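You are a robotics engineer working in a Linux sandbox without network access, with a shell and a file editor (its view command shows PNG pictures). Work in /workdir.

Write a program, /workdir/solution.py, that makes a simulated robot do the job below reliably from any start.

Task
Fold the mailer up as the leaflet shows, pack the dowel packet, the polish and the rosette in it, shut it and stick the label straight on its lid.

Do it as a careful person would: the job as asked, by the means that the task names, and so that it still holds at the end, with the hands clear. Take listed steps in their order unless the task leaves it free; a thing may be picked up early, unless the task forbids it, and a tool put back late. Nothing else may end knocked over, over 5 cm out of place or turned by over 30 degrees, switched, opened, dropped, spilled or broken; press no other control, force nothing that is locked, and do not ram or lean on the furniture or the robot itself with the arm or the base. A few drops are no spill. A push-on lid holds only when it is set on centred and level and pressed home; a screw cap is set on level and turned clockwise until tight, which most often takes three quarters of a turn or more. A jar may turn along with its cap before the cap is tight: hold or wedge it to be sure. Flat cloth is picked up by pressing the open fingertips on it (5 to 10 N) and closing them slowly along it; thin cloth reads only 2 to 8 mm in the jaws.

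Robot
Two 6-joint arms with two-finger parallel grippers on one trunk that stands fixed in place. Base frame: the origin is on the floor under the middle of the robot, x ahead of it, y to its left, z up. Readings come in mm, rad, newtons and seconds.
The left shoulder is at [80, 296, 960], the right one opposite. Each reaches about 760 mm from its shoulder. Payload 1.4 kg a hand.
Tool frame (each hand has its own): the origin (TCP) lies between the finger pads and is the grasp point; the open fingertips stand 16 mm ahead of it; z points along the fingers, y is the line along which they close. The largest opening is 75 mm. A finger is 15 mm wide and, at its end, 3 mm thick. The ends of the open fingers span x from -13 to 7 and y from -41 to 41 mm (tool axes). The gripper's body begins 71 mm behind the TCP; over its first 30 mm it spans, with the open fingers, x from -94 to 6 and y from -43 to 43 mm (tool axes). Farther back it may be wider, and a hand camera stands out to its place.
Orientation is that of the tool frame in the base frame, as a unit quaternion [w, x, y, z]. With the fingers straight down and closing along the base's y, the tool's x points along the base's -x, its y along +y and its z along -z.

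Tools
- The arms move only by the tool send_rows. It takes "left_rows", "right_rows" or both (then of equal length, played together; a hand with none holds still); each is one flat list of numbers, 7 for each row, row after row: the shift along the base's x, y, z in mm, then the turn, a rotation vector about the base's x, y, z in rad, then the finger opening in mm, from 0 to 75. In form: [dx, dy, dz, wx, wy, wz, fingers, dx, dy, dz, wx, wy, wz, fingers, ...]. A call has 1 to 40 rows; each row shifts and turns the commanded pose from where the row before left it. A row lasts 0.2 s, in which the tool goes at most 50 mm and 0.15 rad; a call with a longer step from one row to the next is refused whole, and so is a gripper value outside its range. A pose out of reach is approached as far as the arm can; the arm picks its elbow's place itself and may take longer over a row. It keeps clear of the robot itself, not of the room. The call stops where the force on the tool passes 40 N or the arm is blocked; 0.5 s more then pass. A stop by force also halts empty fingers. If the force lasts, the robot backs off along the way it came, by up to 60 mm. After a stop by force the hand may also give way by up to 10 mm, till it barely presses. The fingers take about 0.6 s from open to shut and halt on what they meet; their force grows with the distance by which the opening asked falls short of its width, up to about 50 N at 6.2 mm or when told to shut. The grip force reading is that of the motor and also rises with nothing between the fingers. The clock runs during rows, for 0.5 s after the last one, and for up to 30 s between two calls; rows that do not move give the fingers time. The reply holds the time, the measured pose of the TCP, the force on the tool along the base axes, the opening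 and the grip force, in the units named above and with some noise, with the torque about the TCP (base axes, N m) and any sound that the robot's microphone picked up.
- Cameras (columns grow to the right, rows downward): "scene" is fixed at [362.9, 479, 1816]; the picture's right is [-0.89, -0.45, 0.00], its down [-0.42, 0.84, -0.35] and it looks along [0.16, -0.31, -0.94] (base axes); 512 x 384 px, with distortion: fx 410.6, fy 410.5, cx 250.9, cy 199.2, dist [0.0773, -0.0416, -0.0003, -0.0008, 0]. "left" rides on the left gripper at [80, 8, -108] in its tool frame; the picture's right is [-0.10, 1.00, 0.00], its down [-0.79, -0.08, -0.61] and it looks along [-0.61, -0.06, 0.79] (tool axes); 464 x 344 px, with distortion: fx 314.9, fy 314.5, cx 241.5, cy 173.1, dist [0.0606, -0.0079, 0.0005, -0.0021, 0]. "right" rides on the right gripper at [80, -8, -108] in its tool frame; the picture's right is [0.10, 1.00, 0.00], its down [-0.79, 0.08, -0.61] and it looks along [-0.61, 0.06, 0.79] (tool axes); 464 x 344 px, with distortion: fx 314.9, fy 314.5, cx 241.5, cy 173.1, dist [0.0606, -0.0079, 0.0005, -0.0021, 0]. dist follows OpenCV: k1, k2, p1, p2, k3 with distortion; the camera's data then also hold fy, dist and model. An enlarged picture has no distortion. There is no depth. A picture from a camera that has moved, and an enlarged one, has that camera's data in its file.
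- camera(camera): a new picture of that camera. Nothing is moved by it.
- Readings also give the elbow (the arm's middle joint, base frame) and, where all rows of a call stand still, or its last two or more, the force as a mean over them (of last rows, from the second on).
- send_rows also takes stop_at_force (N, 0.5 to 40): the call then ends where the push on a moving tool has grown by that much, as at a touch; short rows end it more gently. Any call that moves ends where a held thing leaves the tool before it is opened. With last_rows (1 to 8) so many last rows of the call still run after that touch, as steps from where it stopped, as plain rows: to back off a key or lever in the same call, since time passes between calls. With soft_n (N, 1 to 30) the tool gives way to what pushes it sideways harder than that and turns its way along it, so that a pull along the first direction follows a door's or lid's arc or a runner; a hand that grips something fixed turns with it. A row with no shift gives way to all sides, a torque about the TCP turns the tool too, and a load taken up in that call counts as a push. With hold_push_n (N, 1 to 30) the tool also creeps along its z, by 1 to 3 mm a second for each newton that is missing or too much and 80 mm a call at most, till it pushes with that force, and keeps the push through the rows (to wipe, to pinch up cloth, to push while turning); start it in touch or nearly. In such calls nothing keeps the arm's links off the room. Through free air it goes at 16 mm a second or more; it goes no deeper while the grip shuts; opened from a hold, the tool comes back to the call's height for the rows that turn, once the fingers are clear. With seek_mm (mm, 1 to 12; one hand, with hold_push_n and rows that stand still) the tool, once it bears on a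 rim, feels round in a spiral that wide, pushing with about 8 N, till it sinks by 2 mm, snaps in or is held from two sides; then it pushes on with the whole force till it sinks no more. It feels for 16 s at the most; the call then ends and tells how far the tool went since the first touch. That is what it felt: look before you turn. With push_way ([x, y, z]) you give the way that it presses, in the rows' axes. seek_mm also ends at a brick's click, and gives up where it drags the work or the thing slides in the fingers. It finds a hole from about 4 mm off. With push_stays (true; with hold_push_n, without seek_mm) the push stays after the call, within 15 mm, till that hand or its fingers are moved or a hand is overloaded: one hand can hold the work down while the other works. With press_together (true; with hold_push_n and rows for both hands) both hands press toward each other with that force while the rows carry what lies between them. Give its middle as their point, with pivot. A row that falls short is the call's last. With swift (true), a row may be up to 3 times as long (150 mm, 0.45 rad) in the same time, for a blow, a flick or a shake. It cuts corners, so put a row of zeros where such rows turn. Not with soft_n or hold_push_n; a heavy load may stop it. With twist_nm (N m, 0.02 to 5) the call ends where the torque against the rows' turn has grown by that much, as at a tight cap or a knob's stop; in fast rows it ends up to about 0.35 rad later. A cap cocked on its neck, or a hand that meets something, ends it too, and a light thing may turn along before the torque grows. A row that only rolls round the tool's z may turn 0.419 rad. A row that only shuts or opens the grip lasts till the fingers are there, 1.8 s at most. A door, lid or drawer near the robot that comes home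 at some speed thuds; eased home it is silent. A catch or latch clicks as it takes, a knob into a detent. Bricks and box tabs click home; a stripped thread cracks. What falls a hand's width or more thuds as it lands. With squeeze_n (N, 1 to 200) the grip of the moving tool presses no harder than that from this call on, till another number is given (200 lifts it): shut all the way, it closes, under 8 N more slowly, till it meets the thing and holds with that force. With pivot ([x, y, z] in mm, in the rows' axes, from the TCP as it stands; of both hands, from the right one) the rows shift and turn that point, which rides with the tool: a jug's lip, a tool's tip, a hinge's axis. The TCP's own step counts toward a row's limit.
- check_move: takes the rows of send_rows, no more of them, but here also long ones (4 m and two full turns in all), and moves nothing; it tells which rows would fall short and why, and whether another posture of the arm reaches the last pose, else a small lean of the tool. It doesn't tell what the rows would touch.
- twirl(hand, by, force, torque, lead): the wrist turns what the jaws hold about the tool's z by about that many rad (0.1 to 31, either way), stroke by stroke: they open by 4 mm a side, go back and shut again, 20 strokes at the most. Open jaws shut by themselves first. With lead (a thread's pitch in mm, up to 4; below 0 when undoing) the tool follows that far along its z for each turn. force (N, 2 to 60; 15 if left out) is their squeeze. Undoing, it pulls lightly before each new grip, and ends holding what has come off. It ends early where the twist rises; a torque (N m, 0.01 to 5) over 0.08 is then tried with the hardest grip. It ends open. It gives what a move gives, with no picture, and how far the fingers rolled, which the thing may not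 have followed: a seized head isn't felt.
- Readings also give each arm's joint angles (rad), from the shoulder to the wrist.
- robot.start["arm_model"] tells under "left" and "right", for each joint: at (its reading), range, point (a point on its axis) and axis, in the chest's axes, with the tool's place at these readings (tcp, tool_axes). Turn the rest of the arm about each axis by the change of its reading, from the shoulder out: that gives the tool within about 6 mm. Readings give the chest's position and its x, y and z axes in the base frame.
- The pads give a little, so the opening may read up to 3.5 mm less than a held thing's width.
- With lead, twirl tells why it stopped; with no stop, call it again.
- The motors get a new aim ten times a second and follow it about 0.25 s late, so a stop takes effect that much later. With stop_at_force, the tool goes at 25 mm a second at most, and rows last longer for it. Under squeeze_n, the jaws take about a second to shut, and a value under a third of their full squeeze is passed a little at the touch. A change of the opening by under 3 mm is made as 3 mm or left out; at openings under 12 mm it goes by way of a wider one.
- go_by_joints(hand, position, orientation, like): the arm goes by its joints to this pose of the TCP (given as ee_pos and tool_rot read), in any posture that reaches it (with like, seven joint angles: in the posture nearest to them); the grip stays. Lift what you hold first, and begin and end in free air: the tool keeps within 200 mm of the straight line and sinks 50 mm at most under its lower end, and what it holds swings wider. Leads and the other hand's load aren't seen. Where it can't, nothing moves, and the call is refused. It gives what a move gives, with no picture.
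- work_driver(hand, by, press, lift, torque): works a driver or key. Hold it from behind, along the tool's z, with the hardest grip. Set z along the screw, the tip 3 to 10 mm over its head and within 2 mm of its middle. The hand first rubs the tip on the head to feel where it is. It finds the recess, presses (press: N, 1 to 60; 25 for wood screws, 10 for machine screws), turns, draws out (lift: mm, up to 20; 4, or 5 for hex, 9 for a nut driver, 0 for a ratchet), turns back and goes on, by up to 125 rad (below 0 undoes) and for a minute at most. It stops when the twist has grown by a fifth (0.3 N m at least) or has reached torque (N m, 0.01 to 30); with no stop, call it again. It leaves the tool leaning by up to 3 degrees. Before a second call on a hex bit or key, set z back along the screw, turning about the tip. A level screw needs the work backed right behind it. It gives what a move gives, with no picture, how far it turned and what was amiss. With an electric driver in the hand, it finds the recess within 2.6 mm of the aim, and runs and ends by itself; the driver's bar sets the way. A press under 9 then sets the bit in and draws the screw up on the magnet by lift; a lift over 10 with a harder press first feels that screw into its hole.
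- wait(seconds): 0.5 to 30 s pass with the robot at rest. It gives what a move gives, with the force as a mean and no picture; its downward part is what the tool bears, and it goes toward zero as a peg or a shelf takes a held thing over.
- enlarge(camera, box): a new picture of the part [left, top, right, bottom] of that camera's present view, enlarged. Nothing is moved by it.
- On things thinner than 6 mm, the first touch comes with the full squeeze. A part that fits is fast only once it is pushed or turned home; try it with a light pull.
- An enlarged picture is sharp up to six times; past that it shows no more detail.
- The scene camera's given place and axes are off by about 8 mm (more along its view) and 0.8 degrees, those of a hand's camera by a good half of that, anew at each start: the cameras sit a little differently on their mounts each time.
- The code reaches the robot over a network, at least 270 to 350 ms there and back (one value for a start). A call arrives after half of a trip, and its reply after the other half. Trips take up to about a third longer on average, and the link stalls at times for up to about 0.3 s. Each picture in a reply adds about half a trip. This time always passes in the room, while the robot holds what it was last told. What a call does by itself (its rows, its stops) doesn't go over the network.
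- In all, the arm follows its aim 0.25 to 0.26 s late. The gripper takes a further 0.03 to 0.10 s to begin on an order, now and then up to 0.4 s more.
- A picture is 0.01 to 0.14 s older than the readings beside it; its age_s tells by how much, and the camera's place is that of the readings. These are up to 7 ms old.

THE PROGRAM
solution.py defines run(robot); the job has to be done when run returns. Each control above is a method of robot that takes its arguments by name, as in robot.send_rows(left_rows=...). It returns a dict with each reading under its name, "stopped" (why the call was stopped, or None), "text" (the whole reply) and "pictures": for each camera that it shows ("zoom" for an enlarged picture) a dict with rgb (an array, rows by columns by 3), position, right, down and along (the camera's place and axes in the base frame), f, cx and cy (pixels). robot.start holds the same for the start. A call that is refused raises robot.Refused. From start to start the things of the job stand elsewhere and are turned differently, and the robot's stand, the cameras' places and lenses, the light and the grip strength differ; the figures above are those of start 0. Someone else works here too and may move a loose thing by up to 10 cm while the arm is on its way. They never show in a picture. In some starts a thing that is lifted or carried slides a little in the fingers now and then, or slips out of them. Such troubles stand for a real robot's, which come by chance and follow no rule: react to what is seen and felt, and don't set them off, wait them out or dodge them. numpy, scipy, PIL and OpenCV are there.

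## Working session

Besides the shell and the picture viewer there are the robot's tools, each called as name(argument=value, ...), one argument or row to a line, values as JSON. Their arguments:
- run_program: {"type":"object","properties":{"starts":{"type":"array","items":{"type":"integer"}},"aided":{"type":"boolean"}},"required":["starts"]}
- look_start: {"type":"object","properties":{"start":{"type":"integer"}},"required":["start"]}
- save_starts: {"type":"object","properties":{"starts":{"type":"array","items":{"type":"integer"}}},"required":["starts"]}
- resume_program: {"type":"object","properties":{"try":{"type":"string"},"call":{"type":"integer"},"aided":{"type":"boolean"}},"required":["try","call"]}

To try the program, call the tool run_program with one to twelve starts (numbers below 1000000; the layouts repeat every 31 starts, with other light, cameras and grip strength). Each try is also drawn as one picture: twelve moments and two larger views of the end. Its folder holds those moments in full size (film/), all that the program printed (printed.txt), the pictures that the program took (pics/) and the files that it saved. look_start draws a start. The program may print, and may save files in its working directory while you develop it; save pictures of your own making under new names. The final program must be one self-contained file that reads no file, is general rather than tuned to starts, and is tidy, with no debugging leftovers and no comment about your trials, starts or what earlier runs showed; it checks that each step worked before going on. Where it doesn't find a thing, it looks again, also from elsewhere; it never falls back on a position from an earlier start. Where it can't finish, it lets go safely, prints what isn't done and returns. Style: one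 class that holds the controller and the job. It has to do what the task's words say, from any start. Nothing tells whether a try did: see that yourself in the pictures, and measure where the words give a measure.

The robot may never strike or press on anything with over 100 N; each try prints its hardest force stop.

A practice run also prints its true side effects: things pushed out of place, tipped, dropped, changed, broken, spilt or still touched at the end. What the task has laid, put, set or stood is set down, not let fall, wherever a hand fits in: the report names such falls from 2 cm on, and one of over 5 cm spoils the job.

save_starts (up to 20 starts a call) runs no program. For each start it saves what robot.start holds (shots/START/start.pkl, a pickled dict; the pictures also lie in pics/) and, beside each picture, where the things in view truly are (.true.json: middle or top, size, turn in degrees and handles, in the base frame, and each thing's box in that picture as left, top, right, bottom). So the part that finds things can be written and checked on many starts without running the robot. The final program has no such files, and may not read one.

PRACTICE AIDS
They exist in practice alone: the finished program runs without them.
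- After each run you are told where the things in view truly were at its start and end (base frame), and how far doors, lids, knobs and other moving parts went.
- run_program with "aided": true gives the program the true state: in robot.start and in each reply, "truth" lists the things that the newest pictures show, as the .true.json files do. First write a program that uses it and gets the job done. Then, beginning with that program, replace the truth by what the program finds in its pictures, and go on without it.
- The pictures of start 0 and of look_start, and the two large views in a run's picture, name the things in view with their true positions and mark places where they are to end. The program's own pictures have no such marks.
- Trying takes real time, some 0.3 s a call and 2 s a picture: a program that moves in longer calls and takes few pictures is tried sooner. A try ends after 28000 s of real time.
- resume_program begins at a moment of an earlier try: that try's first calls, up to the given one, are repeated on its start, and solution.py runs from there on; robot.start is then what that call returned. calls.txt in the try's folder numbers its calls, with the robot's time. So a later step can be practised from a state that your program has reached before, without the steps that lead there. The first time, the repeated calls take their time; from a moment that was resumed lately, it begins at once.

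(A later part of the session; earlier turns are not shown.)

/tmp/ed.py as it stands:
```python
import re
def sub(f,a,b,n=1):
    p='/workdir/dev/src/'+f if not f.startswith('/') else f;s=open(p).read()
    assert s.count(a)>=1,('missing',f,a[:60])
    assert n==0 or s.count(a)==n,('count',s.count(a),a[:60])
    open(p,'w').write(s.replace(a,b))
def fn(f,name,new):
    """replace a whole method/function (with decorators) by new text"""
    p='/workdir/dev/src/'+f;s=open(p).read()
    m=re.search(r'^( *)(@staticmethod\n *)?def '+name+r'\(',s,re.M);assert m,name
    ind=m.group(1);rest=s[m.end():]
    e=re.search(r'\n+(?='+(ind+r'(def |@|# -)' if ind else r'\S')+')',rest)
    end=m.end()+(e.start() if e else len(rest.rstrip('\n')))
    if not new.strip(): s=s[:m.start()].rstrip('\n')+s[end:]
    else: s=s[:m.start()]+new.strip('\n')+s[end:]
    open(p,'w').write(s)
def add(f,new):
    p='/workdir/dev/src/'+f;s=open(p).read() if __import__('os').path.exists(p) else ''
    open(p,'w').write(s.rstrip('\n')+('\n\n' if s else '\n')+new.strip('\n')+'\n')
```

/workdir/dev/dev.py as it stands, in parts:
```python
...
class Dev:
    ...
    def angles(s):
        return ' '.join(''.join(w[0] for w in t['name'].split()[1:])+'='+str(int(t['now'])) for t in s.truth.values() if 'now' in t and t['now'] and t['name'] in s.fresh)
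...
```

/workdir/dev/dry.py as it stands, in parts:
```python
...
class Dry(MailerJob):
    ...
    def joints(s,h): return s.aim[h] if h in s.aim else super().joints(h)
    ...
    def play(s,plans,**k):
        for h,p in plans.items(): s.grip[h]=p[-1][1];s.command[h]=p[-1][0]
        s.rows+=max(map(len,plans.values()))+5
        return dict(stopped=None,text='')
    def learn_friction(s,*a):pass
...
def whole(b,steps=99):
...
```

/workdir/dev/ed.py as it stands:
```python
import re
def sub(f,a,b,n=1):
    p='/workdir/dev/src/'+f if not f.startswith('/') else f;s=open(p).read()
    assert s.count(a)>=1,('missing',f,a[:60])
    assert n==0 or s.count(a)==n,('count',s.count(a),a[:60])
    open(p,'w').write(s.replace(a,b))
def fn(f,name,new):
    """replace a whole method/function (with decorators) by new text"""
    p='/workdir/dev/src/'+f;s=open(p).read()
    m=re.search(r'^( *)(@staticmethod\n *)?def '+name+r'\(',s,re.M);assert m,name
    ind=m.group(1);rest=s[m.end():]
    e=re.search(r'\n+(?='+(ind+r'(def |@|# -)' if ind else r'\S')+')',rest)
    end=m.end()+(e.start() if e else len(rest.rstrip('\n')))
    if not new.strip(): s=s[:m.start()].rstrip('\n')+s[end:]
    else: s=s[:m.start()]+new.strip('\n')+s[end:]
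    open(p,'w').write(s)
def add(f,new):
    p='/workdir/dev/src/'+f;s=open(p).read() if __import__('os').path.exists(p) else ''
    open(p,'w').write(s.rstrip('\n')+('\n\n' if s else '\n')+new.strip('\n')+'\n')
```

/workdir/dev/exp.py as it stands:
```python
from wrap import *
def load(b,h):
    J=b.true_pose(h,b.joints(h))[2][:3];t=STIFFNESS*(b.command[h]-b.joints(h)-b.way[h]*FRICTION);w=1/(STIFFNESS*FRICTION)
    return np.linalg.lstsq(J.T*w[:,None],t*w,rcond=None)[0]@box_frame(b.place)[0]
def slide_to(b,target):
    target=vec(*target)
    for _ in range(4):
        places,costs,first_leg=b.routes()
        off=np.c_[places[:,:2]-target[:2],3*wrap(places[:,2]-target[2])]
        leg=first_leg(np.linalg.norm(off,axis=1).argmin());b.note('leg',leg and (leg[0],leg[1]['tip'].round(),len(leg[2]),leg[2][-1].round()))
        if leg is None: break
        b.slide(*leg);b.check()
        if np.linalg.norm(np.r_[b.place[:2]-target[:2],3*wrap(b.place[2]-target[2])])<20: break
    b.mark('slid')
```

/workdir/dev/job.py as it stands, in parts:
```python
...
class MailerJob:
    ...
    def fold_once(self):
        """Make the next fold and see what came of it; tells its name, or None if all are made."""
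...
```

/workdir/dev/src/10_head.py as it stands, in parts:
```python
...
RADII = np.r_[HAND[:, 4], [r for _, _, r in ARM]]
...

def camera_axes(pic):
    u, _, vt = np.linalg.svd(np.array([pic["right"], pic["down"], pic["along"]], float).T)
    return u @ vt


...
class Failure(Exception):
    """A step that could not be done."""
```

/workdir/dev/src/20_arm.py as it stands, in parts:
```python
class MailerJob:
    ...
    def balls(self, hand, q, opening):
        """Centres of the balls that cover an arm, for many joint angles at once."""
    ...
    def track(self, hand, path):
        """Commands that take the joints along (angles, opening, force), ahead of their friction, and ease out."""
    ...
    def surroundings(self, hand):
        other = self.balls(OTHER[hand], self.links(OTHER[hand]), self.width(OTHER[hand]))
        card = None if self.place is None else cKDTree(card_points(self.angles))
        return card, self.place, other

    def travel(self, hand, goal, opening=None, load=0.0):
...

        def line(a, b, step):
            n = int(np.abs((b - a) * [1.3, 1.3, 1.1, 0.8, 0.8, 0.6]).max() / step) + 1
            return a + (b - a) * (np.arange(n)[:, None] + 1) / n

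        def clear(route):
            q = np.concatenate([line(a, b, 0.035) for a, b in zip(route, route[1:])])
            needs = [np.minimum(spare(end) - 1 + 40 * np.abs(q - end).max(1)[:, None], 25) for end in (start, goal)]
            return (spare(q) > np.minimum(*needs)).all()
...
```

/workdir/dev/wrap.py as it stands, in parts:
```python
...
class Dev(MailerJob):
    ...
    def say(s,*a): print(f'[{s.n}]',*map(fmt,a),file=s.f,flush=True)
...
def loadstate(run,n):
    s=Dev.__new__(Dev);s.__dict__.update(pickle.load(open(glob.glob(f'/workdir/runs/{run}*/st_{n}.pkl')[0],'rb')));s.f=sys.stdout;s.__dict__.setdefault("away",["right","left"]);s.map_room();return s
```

```bash
cd /workdir; cat dev/src/30_vision.py
```

```text
    # ---------------------------------------------------------------- pictures

    def camera_pose(self, hand, q, fix=None):
        fix = self.fix[hand] if fix is None else fix
        tip, R, _ = self.true_pose(hand, q, fix)
        place, axes = self.mount[hand]
        return tip + R @ (place + fix[12:15] - TIP), R @ axes @ exp(fix[15:18])

    def scene_pose(self, fix=None):
        fix = self.scene_fix if fix is None else fix
        return self.lens["scene"]["position"] + fix[:3], camera_axes(self.lens["scene"]) @ exp(fix[3:])

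    def look(self, hand=None, box=None):
        """A picture of a hand's camera or the scene's, with its calibrated pose and the parts that the robot hides."""
        name = hand or "scene"
        if box is None:
            pic = self.call("camera", camera=name)["pictures"][name]
        else:
            pic = self.call("enlarge", camera=name, box=[int(v) for v in box])["pictures"]["zoom"]
        pic["hand"], pic["q"] = hand, hand and self.links(hand)
        pic["at"], pic["R"] = self.camera_pose(hand, pic["q"]) if hand else self.scene_pose()
        pic["hidden"] = self.robot_mask(pic)
        rgb = cv2.GaussianBlur(pic["rgb"].astype(np.float32), (0, 0), 0.7)
        pic["warmth"], pic["light"] = 1.25 * rgb[..., 0] - rgb[..., 2], 100 * np.log(rgb.mean(2) + 20)
        return pic

    def zoom(self, point, width):
        """An enlarged scene picture that spans about this many mm round a point."""
        lens, (at, R) = self.lens["scene"], self.scene_pose()
        size = np.array(lens["rgb"].shape[1::-1])
        half = size * np.clip(width * lens["f"] / np.linalg.norm(point - at) / size[0], 1 / 6, 1) / 2
        middle = np.clip(pixel((point - at) @ R, lens), half, size - half)
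        return self.look(box=[*(middle - half), *(middle + half)])

    def robot_mask(self, pic):
        mask, own = np.zeros(pic["rgb"].shape[:2], np.uint8), pic["hand"]
        if own:
            fix, (place, axes) = self.fix[own], self.mount[own]
            profile = [(-8, 3, 17), (-28, 7, -11), (-53, 19, -41), (-92, 27, -58), (-92, 27, -65)]
            for s, pair in product((1, -1), zip(profile, profile[1:])):
                corners = [(x, s * (self.width(own) / 2 + y), z) for back, thick, z in pair
                           for x in (6, back) for y in (0, thick)]
                uv = pixel((corners - place - fix[12:15]) @ axes @ exp(fix[15:18]), pic)
                cv2.fillConvexPoly(mask, cv2.convexHull(uv.astype(np.int32)), 1)
            mask[int(pic["cy"] + 0.37 * pic["f"]):] = 1
            mask = cv2.dilate(mask, disc(7 if own in self.apex else 15))
        for hand in SIDES.keys() - {own}:
            d = (self.balls(hand, self.links(hand), self.width(hand)) - pic["at"]) @ pic["R"]
            for point, radius in zip(d, RADII + 6):
                if point[2] > 0.5 * np.linalg.norm(point):
                    size = pic["f"] * radius * np.linalg.norm(point) / point[2] ** 2
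                    cv2.circle(mask, tuple(int(v) for v in pixel(point, pic)), int(size), 1, -1)
        return mask

    def outline(self, pic, eye, R, frames):
        """The card's edges in view: panels, points, pixels, ways out in the picture, and whether no card is behind."""
        index, points, normals, faces = [], [], [], np.zeros((len(NAMES), 3))
        for name, (axes, shift) in frames.items():
            rim, side = PANELS[name]["rim"], np.sign((eye - shift) @ axes[:, 2] - CARD / 2)
            index.append(np.full(len(rim), NAMES.index(name)))
            points.append((rim + side * CARD / 2 * Z) @ axes.T + shift)
            normals.append(PANELS[name]["normals"] @ axes.T)
            faces[NAMES.index(name)] = side * axes[:, 2]
        index, P, N = np.concatenate(index), np.concatenate(points), np.concatenate(normals)
        d = (P - eye) @ R
        uv = pixel(d, pic)
        k = (d[:, 2] > 30) & (dot(unit(eye - P), faces[index]) > 0.12) & (sample(pic["hidden"], uv, 1) == 0)
        index, P, N, d, uv = index[k], P[k], N[k], d[k], uv[k]
        inside = cast(eye, P - N - eye, frames)[0]
        behind, far = cast(eye, P + 1.2 * N - eye, frames)
        apart = (dot(faces[index], faces[behind]) < 0.9) | ((far - 1) * d[:, 2] > 8)
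        k = (inside == index) & ((behind < 0) | apart & ((far - 1) * d[:, 2] > -4))
        along = pixel(d + 0.5 * cross(N, faces[index]) @ R, pic) - uv
        out = unit(along[:, ::-1] * [1, -1] + 1e-9)
        out *= np.sign(dot(pixel(d + 0.5 * N @ R, pic) - uv, out))[:, None]
        return index[k], P[k], uv[k], out[k], behind[k] < 0

    def steps(self, pic, uv, out, bare, reach):
        """How strong an edge the picture shows at each offset across the expected ones."""
        offsets = np.arange(-reach - 1, reach + 1.01, 0.5)
        across = uv[:, None] + offsets[:, None] * out[:, None]
        warmth, light = sample(pic["warmth"], across, np.nan), sample(pic["light"], across, np.nan)
        step = np.where(bare[:, None], warmth[:, :-4] - warmth[:, 4:], 0.6 * np.abs(light[:, :-4] - light[:, 4:]))
        return offsets[2:-2], np.nan_to_num(step) * (sample(pic["hidden"], across[:, 2:-2], 1) == 0)

    def fit_edges(self, pic, camera, shift=(0, 0), hinges=None, reaches=(12, 8, 5, 3, 2, 2), without=()):
        """Fit the camera's pose, the mailer's place and some folds to a picture, each within its given spread."""
        hinges = hinges or {}
        spread = np.r_[np.repeat(camera, 3), shift[0], shift[0], shift[1], list(hinges.values())] + 1e-6
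        x = np.zeros(len(spread))

        def state():
            place = self.place + x[6:9]
            angles = {**self.angles, **{name: self.angles[name] + a for name, a in zip(hinges, x[9:])}}
            M, origin = box_frame(place)
            return place, angles, (pic["at"] + pic["R"] @ x[:3] - origin) @ M, M.T @ pic["R"] @ exp(x[3:6])

        for reach in reaches:
            place, angles, eye, R = state()
            frames = {name: frame for name, frame in panel_frames(angles).items()
                      if not set(PANELS[name]["chain"]) & set(without)}
            index, P, uv, out, bare = self.outline(pic, eye, R, frames)
            offsets, step = self.steps(pic, uv, out, bare, reach)
            j = np.argmax(step * np.exp(-0.5 * (offsets / reach) ** 2), 1).clip(1, len(offsets) - 2)
            a, b, c = (step[np.arange(len(j)), j + i] for i in (-1, 0, 1))
            found = b > np.where(bare, 10, 4)
            if found.sum() < 15:
                return None
            offset = offsets[j] + 0.5 * np.clip(0.5 * (a - c) / np.minimum(a - 2 * b + c, -1e-3), -1, 1)
            d = (P - eye) @ R
            moves = [-axis for axis in (X, Y, Z)] + [-cross(axis, d) for axis in (X, Y, Z)]
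            moves += [*(box_frame(place)[0][:2] @ R), np.radians(cross(Z, P)) @ R]
            for name in hinges:
                (axes, t), rides = frames[name], np.array([name in PANELS[other]["chain"] for other in NAMES])
                swing = cross(axes @ PANELS[name]["axis"], P - axes @ PANELS[name]["hinge"] - t)
                moves.append(np.radians(swing) @ R * rides[index, None])
            J = np.stack([dot(pixel(d + 1e-5 * move, pic) - uv, out) / 1e-5 for move in moves], 1)
            change = np.zeros(len(x))
            for _ in range(6):
                e = offset - J @ change
                w = found * np.where(bare, 0.25, 0.1) / (1 + (e / max(0.4, reach / 5)) ** 2) / max(0.5, reach / 3) ** 2
                H = J.T @ (J * w[:, None])
                change = np.linalg.solve(H + np.diag(spread ** -2), J.T @ (w * offset) - x * spread ** -2)
            x += change
        place, angles, eye, R = state()
        return dict(place=place, angles=angles, eye=eye, R=R, H=H, panel=index, bare=bare,
                    spread=np.sqrt(np.diag(np.linalg.inv(H + np.diag(spread ** -2)))),
                    hit=found & (np.abs(offset - J @ change) < np.maximum(1, 0.6 * pic["f"] / d[:, 2])))

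    # ---------------------------------------------------------------- calibration

    def sight(self, pic):
        """Add a picture of the flat blank to the calibration's data."""
        fit = self.fit_edges(pic, (20, 0.08), reaches=(30, 20, 12, 8, 5, 3, 2, 2))
        if fit is None or fit["hit"].sum() < max(50, (0.7 if pic["hand"] else 0.4) * len(fit["hit"])):
            return False
        slack = np.repeat((0.5, 0.002) if pic["hand"] else (0.1, 1e-4), 3)
        spread = np.linalg.inv(fit["H"][:6, :6] + np.diag(np.repeat((1e-3, 10.0), 3))) + np.diag(slack ** 2)
        self.sightings.append(dict(hand=pic["hand"], q=pic["q"], eye=fit["eye"], R=fit["R"],
                                   weight=np.linalg.cholesky(np.linalg.inv(spread)).T))
        return True

    def find_apexes(self, hand, pics):
        """The two fingertips' pixels, from pictures in which card lies behind them."""
        image = np.max([pic["warmth"] for pic in pics], 0)
        place, axes = self.mount[hand]
        found = []
        for s in (1, -1):
            point = vec(4, s * (self.width(hand) / 2 + 1.3), 16)
            u, v = pixel((point - place) @ axes, self.lens[hand]).astype(int)
            patch = cv2.resize(image[v - 30:v + 40, u - 30:u + 30], None, fx=4, fy=4, interpolation=cv2.INTER_CUBIC)
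            dark = (patch < np.percentile(patch, [3, 60]).mean()).astype(np.uint8)
            _, labels, stats, _ = cv2.connectedComponentsWithStats(dark)
            ys, xs = np.nonzero(labels == 1 + np.argmax(stats[1:, cv2.CC_STAT_AREA]))
            top = ys < ys.min() + 10
            if ys.min() == 0 or np.ptp(xs[top]) > 50:
                return
            found.append((point, vec(u - 30 + (xs[top].mean() + 0.5) / 4 - 0.5, v - 30 + ys.min() / 4 - 0.5)))
        self.apex[hand] = found

    def calibrate(self):
        """Fit both arms' errors, the cameras' mounts and the blank's place to all sightings."""
        n = len(ARM_ERRORS)
        scale = np.r_[ARM_ERRORS, ARM_ERRORS, [9.0] * 3, [0.012] * 3, 100, 100, 30]
        usual = np.r_[ARM_USUAL, ARM_USUAL, np.zeros(6), self.place]

        def split(y):
            x = usual + y * scale
            return {"left": x[:n], "right": x[n:2 * n]}, x[2 * n:-3], x[-3:]

        def misfit(y):
            fixes, scene_fix, place = split(y)
            (M, origin), out = box_frame(place), [y]
            for s in self.sightings:
                at, R = self.camera_pose(s["hand"], s["q"], fixes[s["hand"]]) if s["hand"] else self.scene_pose(scene_fix)
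                e = s["weight"] @ np.r_[((at - origin) @ M - s["eye"]) @ s["R"], log(s["R"].T @ M.T @ R)]
                out.append(e / (1 + e @ e / 30) ** 0.25)
            for hand, found in self.apex.items():
                for point, uv in found:
                    d = (point - self.mount[hand][0] - fixes[hand][12:15]) @ self.mount[hand][1] @ exp(fixes[hand][15:18])
                    out.append((pixel(d, self.lens[hand]) - uv) / 0.4)
            return np.concatenate(out)

        start = (np.r_[self.fix["left"], self.fix["right"], self.scene_fix, self.place] - usual) / scale
        fit = least_squares(misfit, start, max_nfev=8, xtol=1e-3, ftol=1e-3)
        self.fix, self.scene_fix, self.place = split(fit.x)
        return fit.cost

    def views(self, hand, target, spread, distances, count=4000):
        """Random postures whose camera looks at about a point: joint angles, camera places and axes."""
        place, axes = self.mount[hand]
        Rs = leaning(self.rng, 55, count)
        gaze = Rs @ axes @ unit(vec(0, -0.22, 1))
        eyes = target + self.rng.uniform(-spread, spread, (count, 3)) * [1, 1, 0]
        eyes -= gaze * self.rng.uniform(*distances, (count, 1))
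        q, slack = self.solve(hand, eyes - Rs @ (place - TIP), Rs)
        k = np.flatnonzero((slack > 0.2) & (gaze[:, 2] < -0.5))
        k = k[self.gaps(self.balls(hand, q[k], self.grip[hand]), *self.surroundings(hand)).min(1) > 35]
        return q[k], eyes[k], Rs[k] @ axes

    def in_view(self, hand, points, eyes, Rs):
        """Which points fall into the part of the picture that is free of the fingers, for each of the views."""
        lens = self.lens[hand]
        d = (points - eyes[:, None]) @ Rs
        uv = pixel(d, lens)
        return (d[..., 2] > 60) & (uv > 10).all(-1) & (uv < (2 * lens["cx"] - 20, 1.1 * lens["cy"])).all(-1)

    def survey(self, hand, count=10):
        """Photograph the flat blank from varied postures of this hand, and calibrate."""
        M, origin = box_frame(self.place)
        rim = np.concatenate([panel["rim"][::3] for panel in PANELS.values()]) @ M.T + origin
        q, eyes, Rs = self.views(hand, origin + M @ BALANCE, 90, (230, 400))
        seen = self.in_view(hand, rim, eyes, Rs) & (np.linalg.norm(rim - eyes[:, None], axis=-1) < 480)
        shares = seen.mean(1) * (Rs[:, 2, 2] < -0.6)
        k = np.flatnonzero(shares > min(0.3, 0.5 * shares.max()))[:8 * count]
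        if len(k) < count:
            raise Failure(f"the {hand} camera cannot see the blank")
        q, scale, chosen = q[k], vec(2, 2, 1, 1, 1, 0.6), [np.argmax(shares[k])]
        while len(chosen) < count:
            chosen.append(np.argmax(cdist(q * scale, q[chosen] * scale).min(1)))
        pics, good = [], 0
        while chosen:
            nearest = min(chosen, key=lambda i: np.abs(q[i] - self.aim[hand]).max()) if pics else chosen[0]
            chosen.remove(nearest)
            self.travel(hand, q[nearest], 75)
            pics.append(self.look(hand))
            good += self.sight(pics[-1])
            if len(pics) in (1, 3):
                self.calibrate()
        self.find_apexes(hand, pics)
        cost = self.calibrate()
        return good, cost
```

```bash
cd /workdir; cat dev/src/40_find.py; ls runs | tail -5; ls runs/050*| head -50
```

```text
    # ---------------------------------------------------------------- finding things

    def tints(self, pic):
        """How much lighter, redder and yellower than the table each pixel is."""
        tone = np.log(cv2.GaussianBlur(pic["rgb"].astype(np.float32), (0, 0), 0.7) + 12)
        zone = GRID[::4, ::4]
        zone = zone[(np.abs(zone[..., 0] - max(self.edge, 330) - 170) < 160) & (np.abs(zone[..., 1] - 100) < 500)]
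        uv = project(zone, pic)
        u, v = uv[(sample(pic["hidden"], uv, 1) == 0) & ((zone - pic["at"]) @ pic["R"][:, 2] > 50)].astype(int).T
        tones = tone[v, u] if len(u) > 20 else tone[pic["hidden"] == 0]
        r, g, b = np.moveaxis(tone - np.median(tones[tones.mean(1) <= np.percentile(tones.mean(1), 60)], 0), -1, 0)
        return (r + g + b) / 3, r - g, g - b

    def find_blank(self, pic, yaws=range(-180, 180, 4)):
        """The mailer's place, by its shape among all that is coloured like card."""
        _, red, yellow = self.tints(pic)
        card = np.clip(np.minimum(red / 0.08, yellow / 0.12), 0, 1) - 0.5
        view = sample(card * (pic["hidden"] == 0), project(GRID, pic)).astype(np.float32)
        points, best = card_points(self.angles) - BALANCE, (-1, None)
        sight = (MIDDLE if self.place is None else box_frame(self.place)[1]) - pic["at"]
        for yaw in yaws:
            shape, turned = np.zeros((161, 161), np.uint8), points @ turn(Z, yaw).T
            shape[tuple(np.round(80 + (turned - np.outer(turned[:, 2], sight / sight[2]))[:, :2] / CELL).astype(int).T)] = 1
            shape = cv2.morphologyEx(shape, cv2.MORPH_CLOSE, disc(2))
            kernel = 2.5 * shape - 1.5 * cv2.dilate(shape, disc(5))
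            scores = cv2.filter2D(view, -1, kernel / np.abs(kernel).sum(), borderType=cv2.BORDER_CONSTANT)
            if scores.max() > best[0]:
                middle = GRID.reshape(-1, 3)[scores.argmax()] - turn(Z, yaw) @ BALANCE
                best = scores.max(), vec(middle[0], middle[1], yaw)
        return best[1] if best[0] > 0.2 else None

    def card_mask(self, pic):
        M, origin = box_frame(self.place)
        mask = np.zeros(pic["hidden"].shape, np.uint8)
        for name, (R, t) in panel_frames(self.angles).items():
            points = (PANELS[name]["rim"] @ R.T + t) @ M.T + origin
            points = points[(points - pic["at"]) @ pic["R"][:, 2] > 30]
            if len(points) > 2:
                cv2.fillConvexPoly(mask, hull(project(points, pic)).astype(np.int32), 1)
        return cv2.dilate(mask, disc(int(8 * pic["f"] / np.linalg.norm(origin - pic["at"])) + 1))

    def find_table(self, pic):
        """The table's front edge and its right end: the first long straight steps out from the blank."""
        light, red, yellow = self.tints(pic)
        plain = (np.hypot(red, yellow) < 0.2) & (pic["hidden"] == 0) & (self.card_mask(pic) == 0)
        view = sample(np.where(plain, light, np.nan), project(GRID, pic), np.nan)

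        def first_step(rows, start):
            steps = np.ma.masked_invalid(rows[:-3] - rows[3:])
            sizes = np.where(steps.count(1) > 15, np.ma.median(np.abs(steps), 1).filled(0), 0)[:start]
            found = np.flatnonzero(sizes > 0.12)
            low = max(found[-1] - 5, 0) if len(found) else 0
            return low + np.argmax(sizes[low:low + 6]) + 1.5

        M, origin = box_frame(self.place)
        row, column = ((origin + M @ BALANCE - GRID[0, 0])[:2] / CELL).astype(int)
        front = first_step(view[:, 110:320], row)
        end = first_step(view[int(front) + 5:int(front) + 130].T, column - 60)
        self.edge, self.end = GRID[0, 0, :2] + CELL * vec(front, end)

    def find_label(self, pic):
        """The label's middle and the heading of its free end, where the barcode is; None if it is not in view."""
        light, red, yellow = self.tints(pic)
        paper = (light > 0.55) & (np.hypot(red, yellow) < 0.2) & (pic["hidden"] == 0)
        best = (12, None)
        for contour in blobs(paper):
            points = hull(on_plane(hull(contour), pic, TABLE + FEEDER[2])[:, :2])
            middle, size, yaw = cv2.minAreaRect(points)
            misfit = np.linalg.norm(np.sort(size) - LABEL) + 50 * (1 - cv2.contourArea(points) / (np.prod(size) + 1))
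            if misfit < best[0] and middle[0] > self.edge - 30:
                best = misfit, (vec(*middle, TABLE + FEEDER[2]), yaw + 90 * (size[0] < size[1]))
        if best[1] is None:
            return None
        middle, yaw = best[1]
        strip = block(26 * X, (20, 36, 0))[:, :2]
        ends = [sample(light, project(np.c_[strip, 0 * strip[:, 0]] @ turn(Z, a).T + middle, pic)).mean()
                for a in (yaw, yaw + 180)]
        return middle, wrap(yaw + 180 * np.argmin(ends))

    def find_things(self, pic):
        """The things to pack that lie on the table in this picture, by their colours and outlines."""
        light, red, yellow = self.tints(pic)
        free = (pic["hidden"] == 0) & (self.card_mask(pic) == 0)
        found = {}
        for contour in blobs(((red + yellow > 0.16) | (light > 0.55)) & free):
            seen, inside = hull(contour), filled(light.shape, contour)
            middle = on_plane(np.argwhere(filled(light.shape, seen)).mean(0)[::-1], pic, TABLE + 9.5)
            coloured = inside & (red + yellow > 0.16)
            if not (self.edge < middle[0] < 850 and middle[1] > self.end and coloured.sum() > 0.3 * inside.sum()):
                continue
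            hue = np.degrees(np.arctan2(yellow[coloured].mean(), red[coloured].mean()))
            white = (inside & (light > 0.8) & (red + yellow < 0.35)).sum() / inside.sum()
            name = "polish" if hue < 25 else "dowel packet" if hue > 66 or white > 0.15 else "rosette"
            for yaw in range(0, 180, 3) if THINGS[name][1] else [0]:
                points = block(middle, THINGS[name], yaw)
                model = hull(project(points, pic))
                shared = cv2.intersectConvexConvex(seen, model)[0]
                match = shared / (cv2.contourArea(seen) + cv2.contourArea(model) - shared)
                if match > found.get(name, {}).get("match", 0.6):
                    found[name] = dict(match=match, middle=middle, yaw=yaw, points=points, hue=hue, white=white)
        return found

    def find_clutter(self, pic):
        """Points over all else that stands on the table; what is large may be as tall as its outline allows."""
        light, red, yellow = self.tints(pic)
        known = self.card_mask(pic) | pic["hidden"]
        for points in [thing["points"] for thing in self.things.values()] + [self.feeder] * (len(self.feeder) > 0):
            known |= cv2.dilate(filled(known.shape, hull(project(points, pic))).astype(np.uint8), disc(3))
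        mask = (((np.hypot(red, yellow) > 0.15) | (light > 0.5)) & (known == 0)).astype(np.uint8)
        mask = cv2.morphologyEx(cv2.morphologyEx(mask, cv2.MORPH_CLOSE, disc(2)), cv2.MORPH_OPEN, disc(1))
        view = (sample(mask, project(GRID, pic)) > 0) & (GRID[..., 0] > self.edge + 12) & (GRID[..., 1] > self.end + 12)
        points = [np.zeros((0, 3))]
        for contour in blobs(view):
            column = GRID[::3, ::3][cv2.dilate(filled(view.shape, contour).astype(np.uint8), disc(1))[::3, ::3] > 0]
            points += [column + 10 * Z, column + 25 * Z]
            for z in range(40, 400, 15) if len(column) > 80 else ():
                column = column[sample(cv2.dilate(mask, disc(3)), project(column + z * Z, pic), 1) > 0]
                points.append(column + z * Z)
        self.clutter = np.concatenate(points)
        self.map_room()

    def note_label(self, found):
        self.label = found
        self.feeder = block(found[0] - 43 * turn(Z, found[1]) @ X, FEEDER, found[1])
        self.feeder = np.r_[self.feeder, block(found[0], (*LABEL[::-1], 0), found[1]) + FEEDER[2] * Z]
046_start20
047_start20
048_start20
049_start20
050_start20
calls.txt
film
film.png
log.txt
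p0399l.pic
p0399l.png
p0402s.pic
p0402s.png
p0404s.pic
p0404s.png
p0406s.pic
p0406s.png
p0408s.pic
p0408s.png
p0410s.pic
p0410s.png
p0412s.pic
p0412s.png
p0414s.pic
p0414s.png
p0416s.pic
p0416s.png
p0418s.pic
p0418s.png
p0420s.pic
p0420s.png
p0422s.pic
p0422s.png
p0424s.pic
p0424s.png
p0426s.pic
p0426s.png
p0428s.pic
p0428s.png
p0430s.pic
p0430s.png
p0431s.pic
p0431s.png
p0438l.pic
p0438l.png
p0440l.pic
p0440l.png
p0442s.pic
p0442s.png
p0445l.pic
p0445l.png
p0453r.pic
p0453r.png
p0456s.pic
p0456s.png
```

View /workdir/pics/leaf.png

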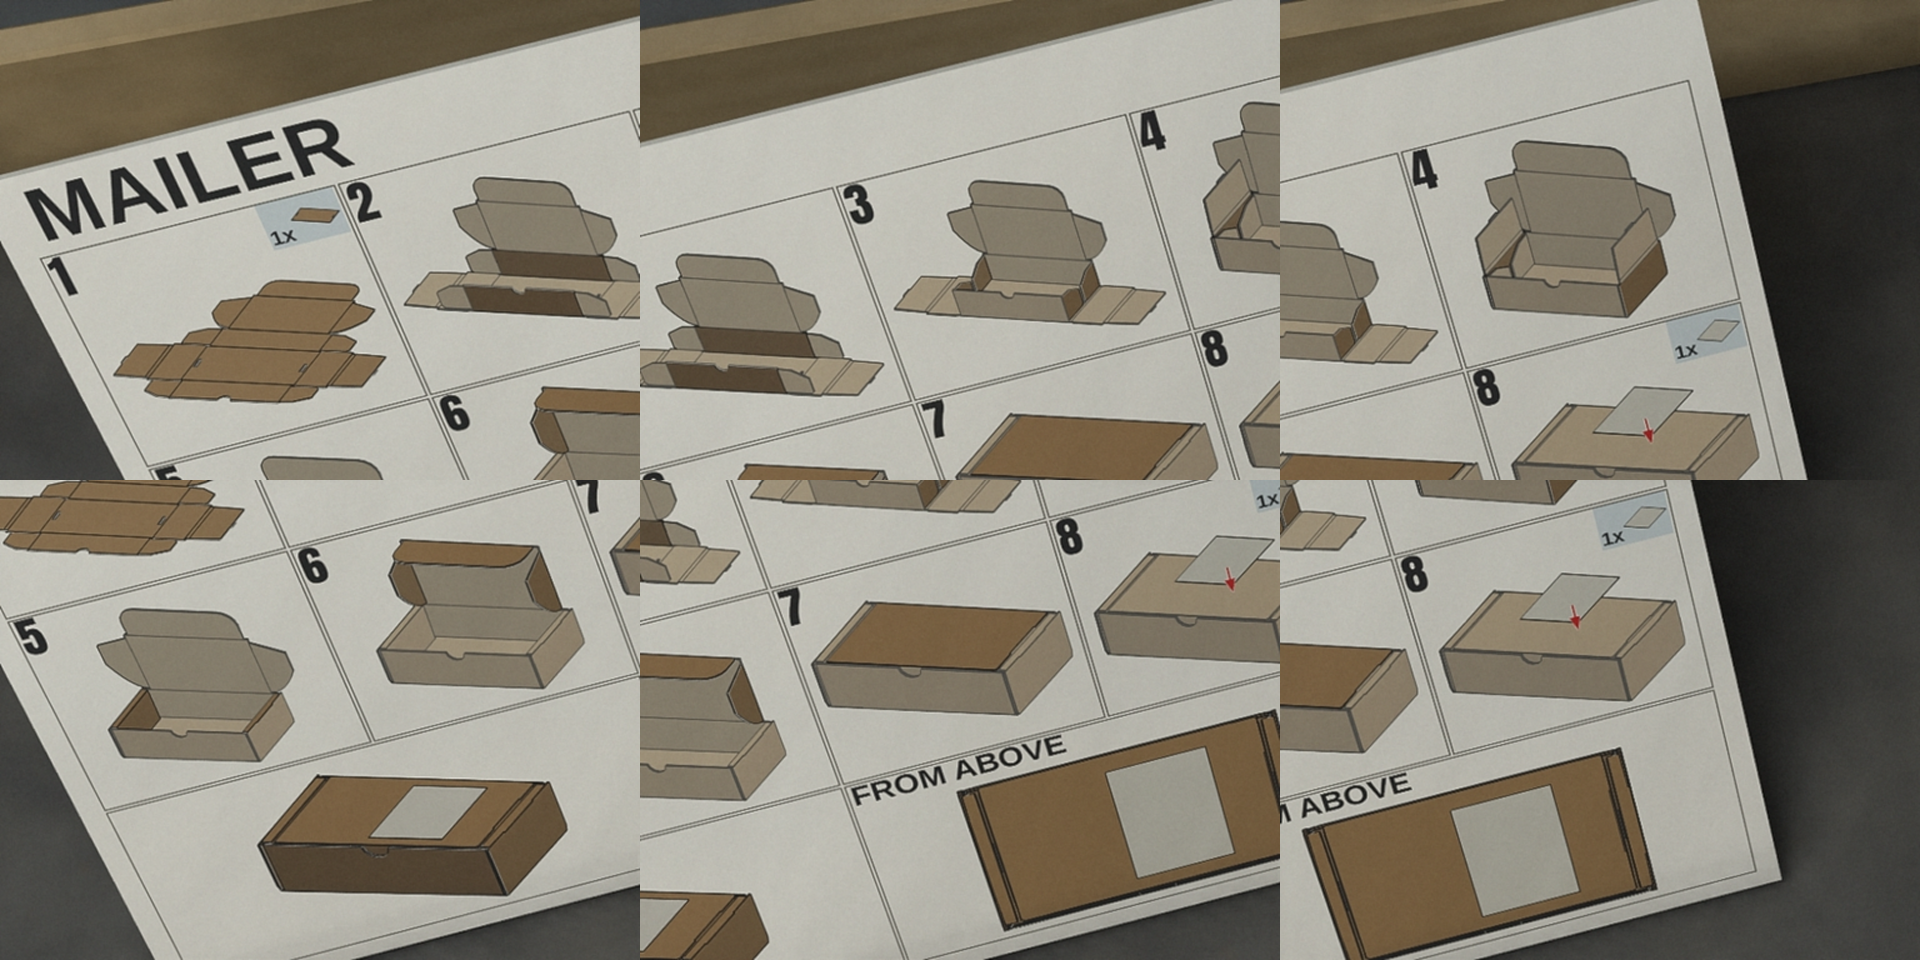

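```bash
cd /workdir/dev; cat > /tmp/e1.py <<'EOF'
from ed import *
fn('20_arm.py','travel','''
    def free_route(self, hand, goal, opening, load):
        """Postures that lead to a goal round whatever is in the way: two trees grow toward each other."""
        start, around = self.aim[hand], self.surroundings(hand)
        low, high = self.chain[hand]["range"].T + [[0.1], [-0.1]]
        low[2] += 0.45

        def spare(q):
            gaps = [self.gaps(self.balls(hand, q, width), *around) for width in {opening, self.grip[hand]}]
            return np.min(gaps, 0) - load * (np.arange(len(RADII)) < 2)

        def advance(a, b):
            q = line(a, b, 0.035)
            needs = [np.minimum(gap + 40 * np.abs(q - end).max(1)[:, None], 25) for end, gap in ends]
            blocked = (spare(q) < np.minimum(*needs)).any(1)
            return np.r_[[a], q][blocked.argmax() * 3 // 4] if blocked.any() else b

        ends, trees = [(end, spare(end) - 1.5) for end in (start, goal)], ([[start]], [[goal]])
        for i in range(900):
            target = start + (goal - start) * self.rng.choice((0, 0.5, 1))
            target = target + min(i / 20, 2) * self.rng.random() * self.rng.normal((0, -0.4, 0, 0.25, 0, 0), 0.3)
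            target, halves = np.clip(target, low, high), []
            for tree in trees[::1 if i % 2 else -1]:
                route = min(tree, key=lambda route: np.abs(route[-1] - target).sum())
                halves.append(route + [advance(route[-1], target)])
                target = halves[-1][-1]
                if np.abs(target - route[-1]).max() > 0.02:
                    tree.append(halves[-1])
            if halves[0][-1] is halves[1][-1]:
                route, short = (halves[0] + halves[1][-2::-1])[::1 if i % 2 else -1], [start]
                while len(route) > 1:
                    skip = next((n for n in range(len(route) - 1, 1, -1) if advance(route[0], route[n]) is route[n]), 1)
                    route = route[skip:]
                    short.append(route[0])
                return short
        raise Failure(f"the {hand} arm finds no free way")

    def travel(self, hand, goal, opening=None, load=0.0):
        """Go by the joints through free air; a load reaches that far round the fingertips."""
        opening = self.grip[hand] if opening is None else opening
        route = self.free_route(hand, goal, opening, load)
        self.away = [other for other in self.away if other != hand] + [hand]
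        path = [(q, opening, None) for a, b in zip(route, route[1:]) for q in line(a, b, 0.075)]
        plan, before = self.track(hand, path), self.joints(hand)
        if self.play({hand: plan + plan[-1:]})["stopped"]:
            raise Failure(f"the {hand} arm met something on its way")
        self.learn_friction(hand, before)
''')
sub('10_head.py','def camera_axes(pic):','''def line(a, b, step):
    """Postures along the straight way from one to another."""
    n = int(np.abs((b - a) * [1.3, 1.3, 1.1, 0.8, 0.8, 0.6]).max() / step) + 1
    return a + (b - a) * (np.arange(n)[:, None] + 1) / n


def camera_axes(pic):''')
EOF
PYTHONPATH=. python3 /tmp/e1.py; sh build.sh
cat > /tmp/d1.py <<'EOF'
import sys; sys.path.insert(0,'/workdir/dev')
from dry import *
from exp import slide_to
b=Dry(loadstate('050',486),quiet=False)
b.angles.update({'left back ear':-13,'right back ear':-13,'lid':13,'back wall':88})
fr=b.free_route
def f(*a):
    t=time.time();r=fr(*a);print('      route',len(r),round(time.time()-t,2),round(sum(np.abs(x-y).max() for x,y in zip(r,r[1:])),2),round(np.abs(r[0]-r[-1]).max(),2));return r
b.free_route=f
slide_to(b,(385,65,-96))
whole(b,6)
EOF
python3 /tmp/d1.py 2>&1 | cut -c1-250
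```

```text
    leg ('left', array([-30., -52.,  36.]), 17, array([381.,  59., -97.]))
      route 2 0.01 1.91 1.91
      route 3 0.34 2.49 1.6
      route 3 0.13 2.22 1.82
      route 2 0.01 1.92 1.92
    fold turn in the left back ear -2.6
    plan left (3.833333333333333, 30, (15, 35), 90) -2.6 [177.0, -7.4, 3.1] [-0.0, -0.0, -1.0] [-0.4, 0.9, 0.0] 62.0 22.0
      route 2 0.01 1.92 1.92
      route 2 0.01 1.78 1.78
      route 2 0.01 1.06 1.06
      route 2 0.01 1.06 1.06
      route 2 0.01 1.78 1.78
      route 2 0.01 1.09 1.09
  titlbe:l -3    fold turn in the left front ear 6.9
    plan left (0.3333333333333333, 55, (0, 0), 180) 6.9 [121.9, -5.7, 6.7] [-0.5, -0.3, -0.8] [-0.5, 0.9, 0.0] 62.0 19.7
      route 2 0.01 1.09 1.09
      route 3 0.01 1.5 1.42
      route 2 0.0 1.16 1.16
      route 2 0.01 1.16 1.16
      route 3 0.05 1.44 1.42
      route 2 0.01 0.88 0.88
  titlfe:l 7    fold turn in the right back ear -4.1
    plan right (1.5333333333333332, 42, (0, 30), 315) -4.1 [-113.2, -12.4, 6.7] [0.5, -0.1, -0.8] [-0.2, -1.0, 0.0] 36.0 20.0
      route 2 0.01 0.88 0.88
      route 2 0.01 1.14 1.14
      route 2 0.01 1.82 1.82
      route 2 0.01 1.82 1.82
      route 2 0.01 1.14 1.14
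      route 2 0.01 1.54 1.54
  titrbe:r -4    fold turn in the right front ear 7.4
    plan right (1.3333333333333333, 55, (0, 0), 135) 7.4 [-46.1, 4.6, 4.7] [0.2, 0.3, -0.9] [0.1, 0.9, 0.3] 0.0 10.0
      route 2 0.01 1.54 1.54
      route 4 4.34 1.97 1.68
      route 2 0.01 1.8 1.8
      route 2 0.01 1.8 1.8
      route 3 0.13 2.19 1.68
      route 2 0.01 1.83 1.83
  titrfe:r 7    fold lift the left outer wall 6.8
    plan left (3.0, -27, 24, -1) 6.8 [0.3, -3.3, 7.4] [-0.1, 0.6, -0.8] [-1.0, -0.1, -0.0] 36.0 18.6
      route 2 0.01 1.83 1.83
      route 3 1.96 3.5 2.21
      route 2 0.01 1.24 1.24
      route 2 0.01 1.26 1.26
      route 3 0.34 3.04 2.21
      route 2 0.01 0.91 0.91
  ltlow:l 7    fold roll the left outer wall -0.3
    plan left (3.0, 0, 45, 45, -1) -0.3 [38.6, 2.9, 7.2] [-0.5, 0.3, -0.8] [-0.1, -1.0, -0.3] 0.0 10.0
      route 2 0.01 0.91 0.91
      route 3 3.57 2.98 1.97
      route 2 0.01 0.86 0.86
 FAIL the left arm finds no free way Traceback (most recent call last):
  File "/workdir/dev/dry.py", line 33, in whole
    legs=b.legs;name=b.fold_once()
                     ~~~~~~~~~~~^^
  File "/workdir/dev/job.py", line 1699, in fold_once
    self.carry_out(plan, action)
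    ~~~~~~~~~~~~~~^^^^^^^^^^^^^^
  File "/workdir/dev/dry.py", line 28, in carry_out
    s.lines.append(f"{plan['hand'][0]} {plan['score']:.0f}");super().carry_out(plan,action)
                                                             ~~~~~~~~~~~~~~~~~^^^^^^^^^^^^^
  File "/workdir/dev/job.py", line 1587, in carry_out
    self.park(hand)
    ~~~~~~~~~^^^^^^
  File "/workdir/dev/job.py", line 724, in park
    self.go(hand, self.chain[hand]["foot"] + 270 * out, turn(Z, heading(out)) @ DOWN)
    ~~~~~~~^^^^^^^^^^^^^^^^^^^^^^^^^^^^^^^^^^^^^^^^^^^^^^^^^^^^^^^^^^^^^^^^^^^^^^^^^^
  File "/workdir/dev/job.py", line 718, in go
    self.travel(hand, self.inverse(hand, tip, R), opening, load)
    ~~~~~~~~~~~^^^^^^^^^^^^^^^^^^^^^^^^^^^^^^^^^^^^^^^^^^^^^^^^^
  File "/workdir/dev/job.py", line 709, in travel
    route = self.free_route(hand, goal, opening, load)
  File "/tmp/d1.py", line 8, in f
    t=time.time();r=fr(*a);print('      route',len(r),round(time.time()-t,2),round(sum(np.abs(x-y).max() for x,y in zip(r,r[1:])),2),round(np.abs(r[0]-r[-1]).max(),2));return r
                    ~~^^^^
  File "/workdir/dev/job.py", line 704, in free_route
    raise Failure(f"the {hand} arm finds no free way")
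job.Failure: the left arm finds no free way
  | 535s cpu 28
```

```bash
cd /workdir; cat > solution.py <<'EOF'
import sys; sys.path.insert(0,'/workdir/dev')
from exp import *
def run(robot):
    b=Dev(robot,('050',486));b.watching=1;b.trust=1
    b.angles.update({'left back ear':-13,'right back ear':-13,'lid':13,'back wall':88})
    try:
        slide_to(b,(385,65,-96))
        for _ in range(2): b.fold_once()
    except Exception: b.say(traceback.format_exc())
EOF
```

```text
(no output)
```

resume_program(
  try="050_start20",
  call=486,
  aided=true,
)

```text
start 20: the program ran to its end; ended at 1449 s after 64 calls; force stops 0; side effects: none; picture: runs/051_start20/film.png
truly, at the start (base frame, mm): mailer middle [453.0, 93.0, 741.0], turned -108.0 degrees; dowel packet middle [427.0, -198.0, 750.0], turned 113.0 degrees; mailer inside top [456.0, 92.0, 743.0], turned -108.0 degrees; polish middle [323.0, -365.0, 749.0], turned -75.0 degrees; rosette middle [418.0, -281.0, 749.0], turned 3.0 degrees; label middle [587.0, -159.0, 815.0], turned -59.0 degrees; mailer right front ear middle [346.0, 10.0, 741.0], turned to -0.0 degrees (shut 90.0, open 0.0); mailer front wall middle [378.0, 117.0, 741.0], turned to 0.0 degrees (shut 90.0, open 0.0); mailer right outer wall middle [416.0, -21.0, 741.0], turned to -0.0 degrees (shut 90.0, open 0.0); mailer right wall top middle [407.0, -49.0, 741.0], turned to -0.0 degrees (shut 90.0, open 0.0); mailer right inner wall middle [398.0, -77.0, 741.0], turned to 0.0 degrees (shut 90.0, open 0.0); mailer left front ear middle [413.0, 224.0, 741.0], turned to -0.0 degrees (shut 90.0, open 0.0); mailer right back ear middle [492.0, -37.0, 741.0], turned to 0.0 degrees (shut 90.0, open 0.0);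 mailer back wall middle [527.0, 70.0, 741.0], turned to -0.0 degrees (shut 90.0, open 0.0); mailer left outer wall middle [489.0, 208.0, 741.0], turned to -0.0 degrees (shut 90.0, open 0.0); label feeder middle [624.0, -137.0, 777.0], turned -59.0 degrees
truly, at the end (base frame, mm): mailer middle [382.0, 66.0, 742.0], turned -96.0 degrees; dowel packet middle [427.0, -198.0, 750.0], turned 113.0 degrees; mailer inside top [386.0, 65.0, 743.0], turned -96.0 degrees; polish middle [323.0, -365.0, 749.0], turned -75.0 degrees; rosette middle [418.0, -281.0, 749.0], turned 3.0 degrees; label middle [587.0, -159.0, 815.0], turned -59.0 degrees; mailer left lid wing middle [474.0, 158.0, 840.0], turned to 0.0 degrees (shut 90.0, open 0.0); mailer left back ear middle [432.0, 151.0, 773.0], turned to 91.5 degrees (shut 90.0, open 0.0); mailer left inner wall middle [400.0, 244.0, 742.0], turned to 0.1 degrees (shut 90.0, open 0.0); mailer left wall top middle [397.0, 215.0, 742.0], turned to 0.4 degrees (shut 90.0, open 0.0); mailer left outer wall middle [394.0, 185.0, 741.0], turned to 0.0 degrees (shut 90.0, open 0.0); mailer left front ear middle [339.0, 183.0, 766.0], turned to -0.8 degrees (shut 90.0, open 0.0); mailer lid middle [464.0, 58.0, 839.0], turned to 11.3 degrees (shut 90.0, open 0.0); mailer tuck flap middle [479.0, 56.0, 910.0], turned to 1.3 degrees (shut 90.0, open 0.0); glide packet middle [500.0, 390.0, 750.0], turned -86.0 degrees; mailer back wall middle [444.0, 60.0, 766.0], turned to 66.9 degrees (shut 90.0, open 0.0)
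truly, parts that move: mailer right front ear turns from 90 (shut) to 0 (open) degrees: -0 at the start, -0.9 to -0 on the way, -0.8 at the end; mailer front wall turns from 90 (shut) to 0 (open) degrees: 0 at the start, 0 to 142.2 on the way, 82.9 at the end; mailer right outer wall turns from 90 (shut) to 0 (open) degrees: -0 at the start, -0.1 to 0.6 on the way, -0 at the end; mailer right wall top turns from 90 (shut) to 0 (open) degrees: -0 at the start, -0.4 to -0 on the way, -0.4 at the end; mailer right inner wall turns from 90 (shut) to 0 (open) degrees: 0 at the start, -0.2 to 0.4 on the way, 0.4 at the end; mailer left front ear turns from 90 (shut) to 0 (open) degrees: -0 at the start, -11.9 to 1.3 on the way, -0.8 at the end; mailer right back ear turns from 90 (shut) to 0 (open) degrees: 0 at the start, -13.3 to 0 on the way, -13.3 at the end; mailer back wall turns from 90 (shut) to 0 (open) degrees: -0 at the start, -0 to 149.6 on the way, 66.9 at the end
```

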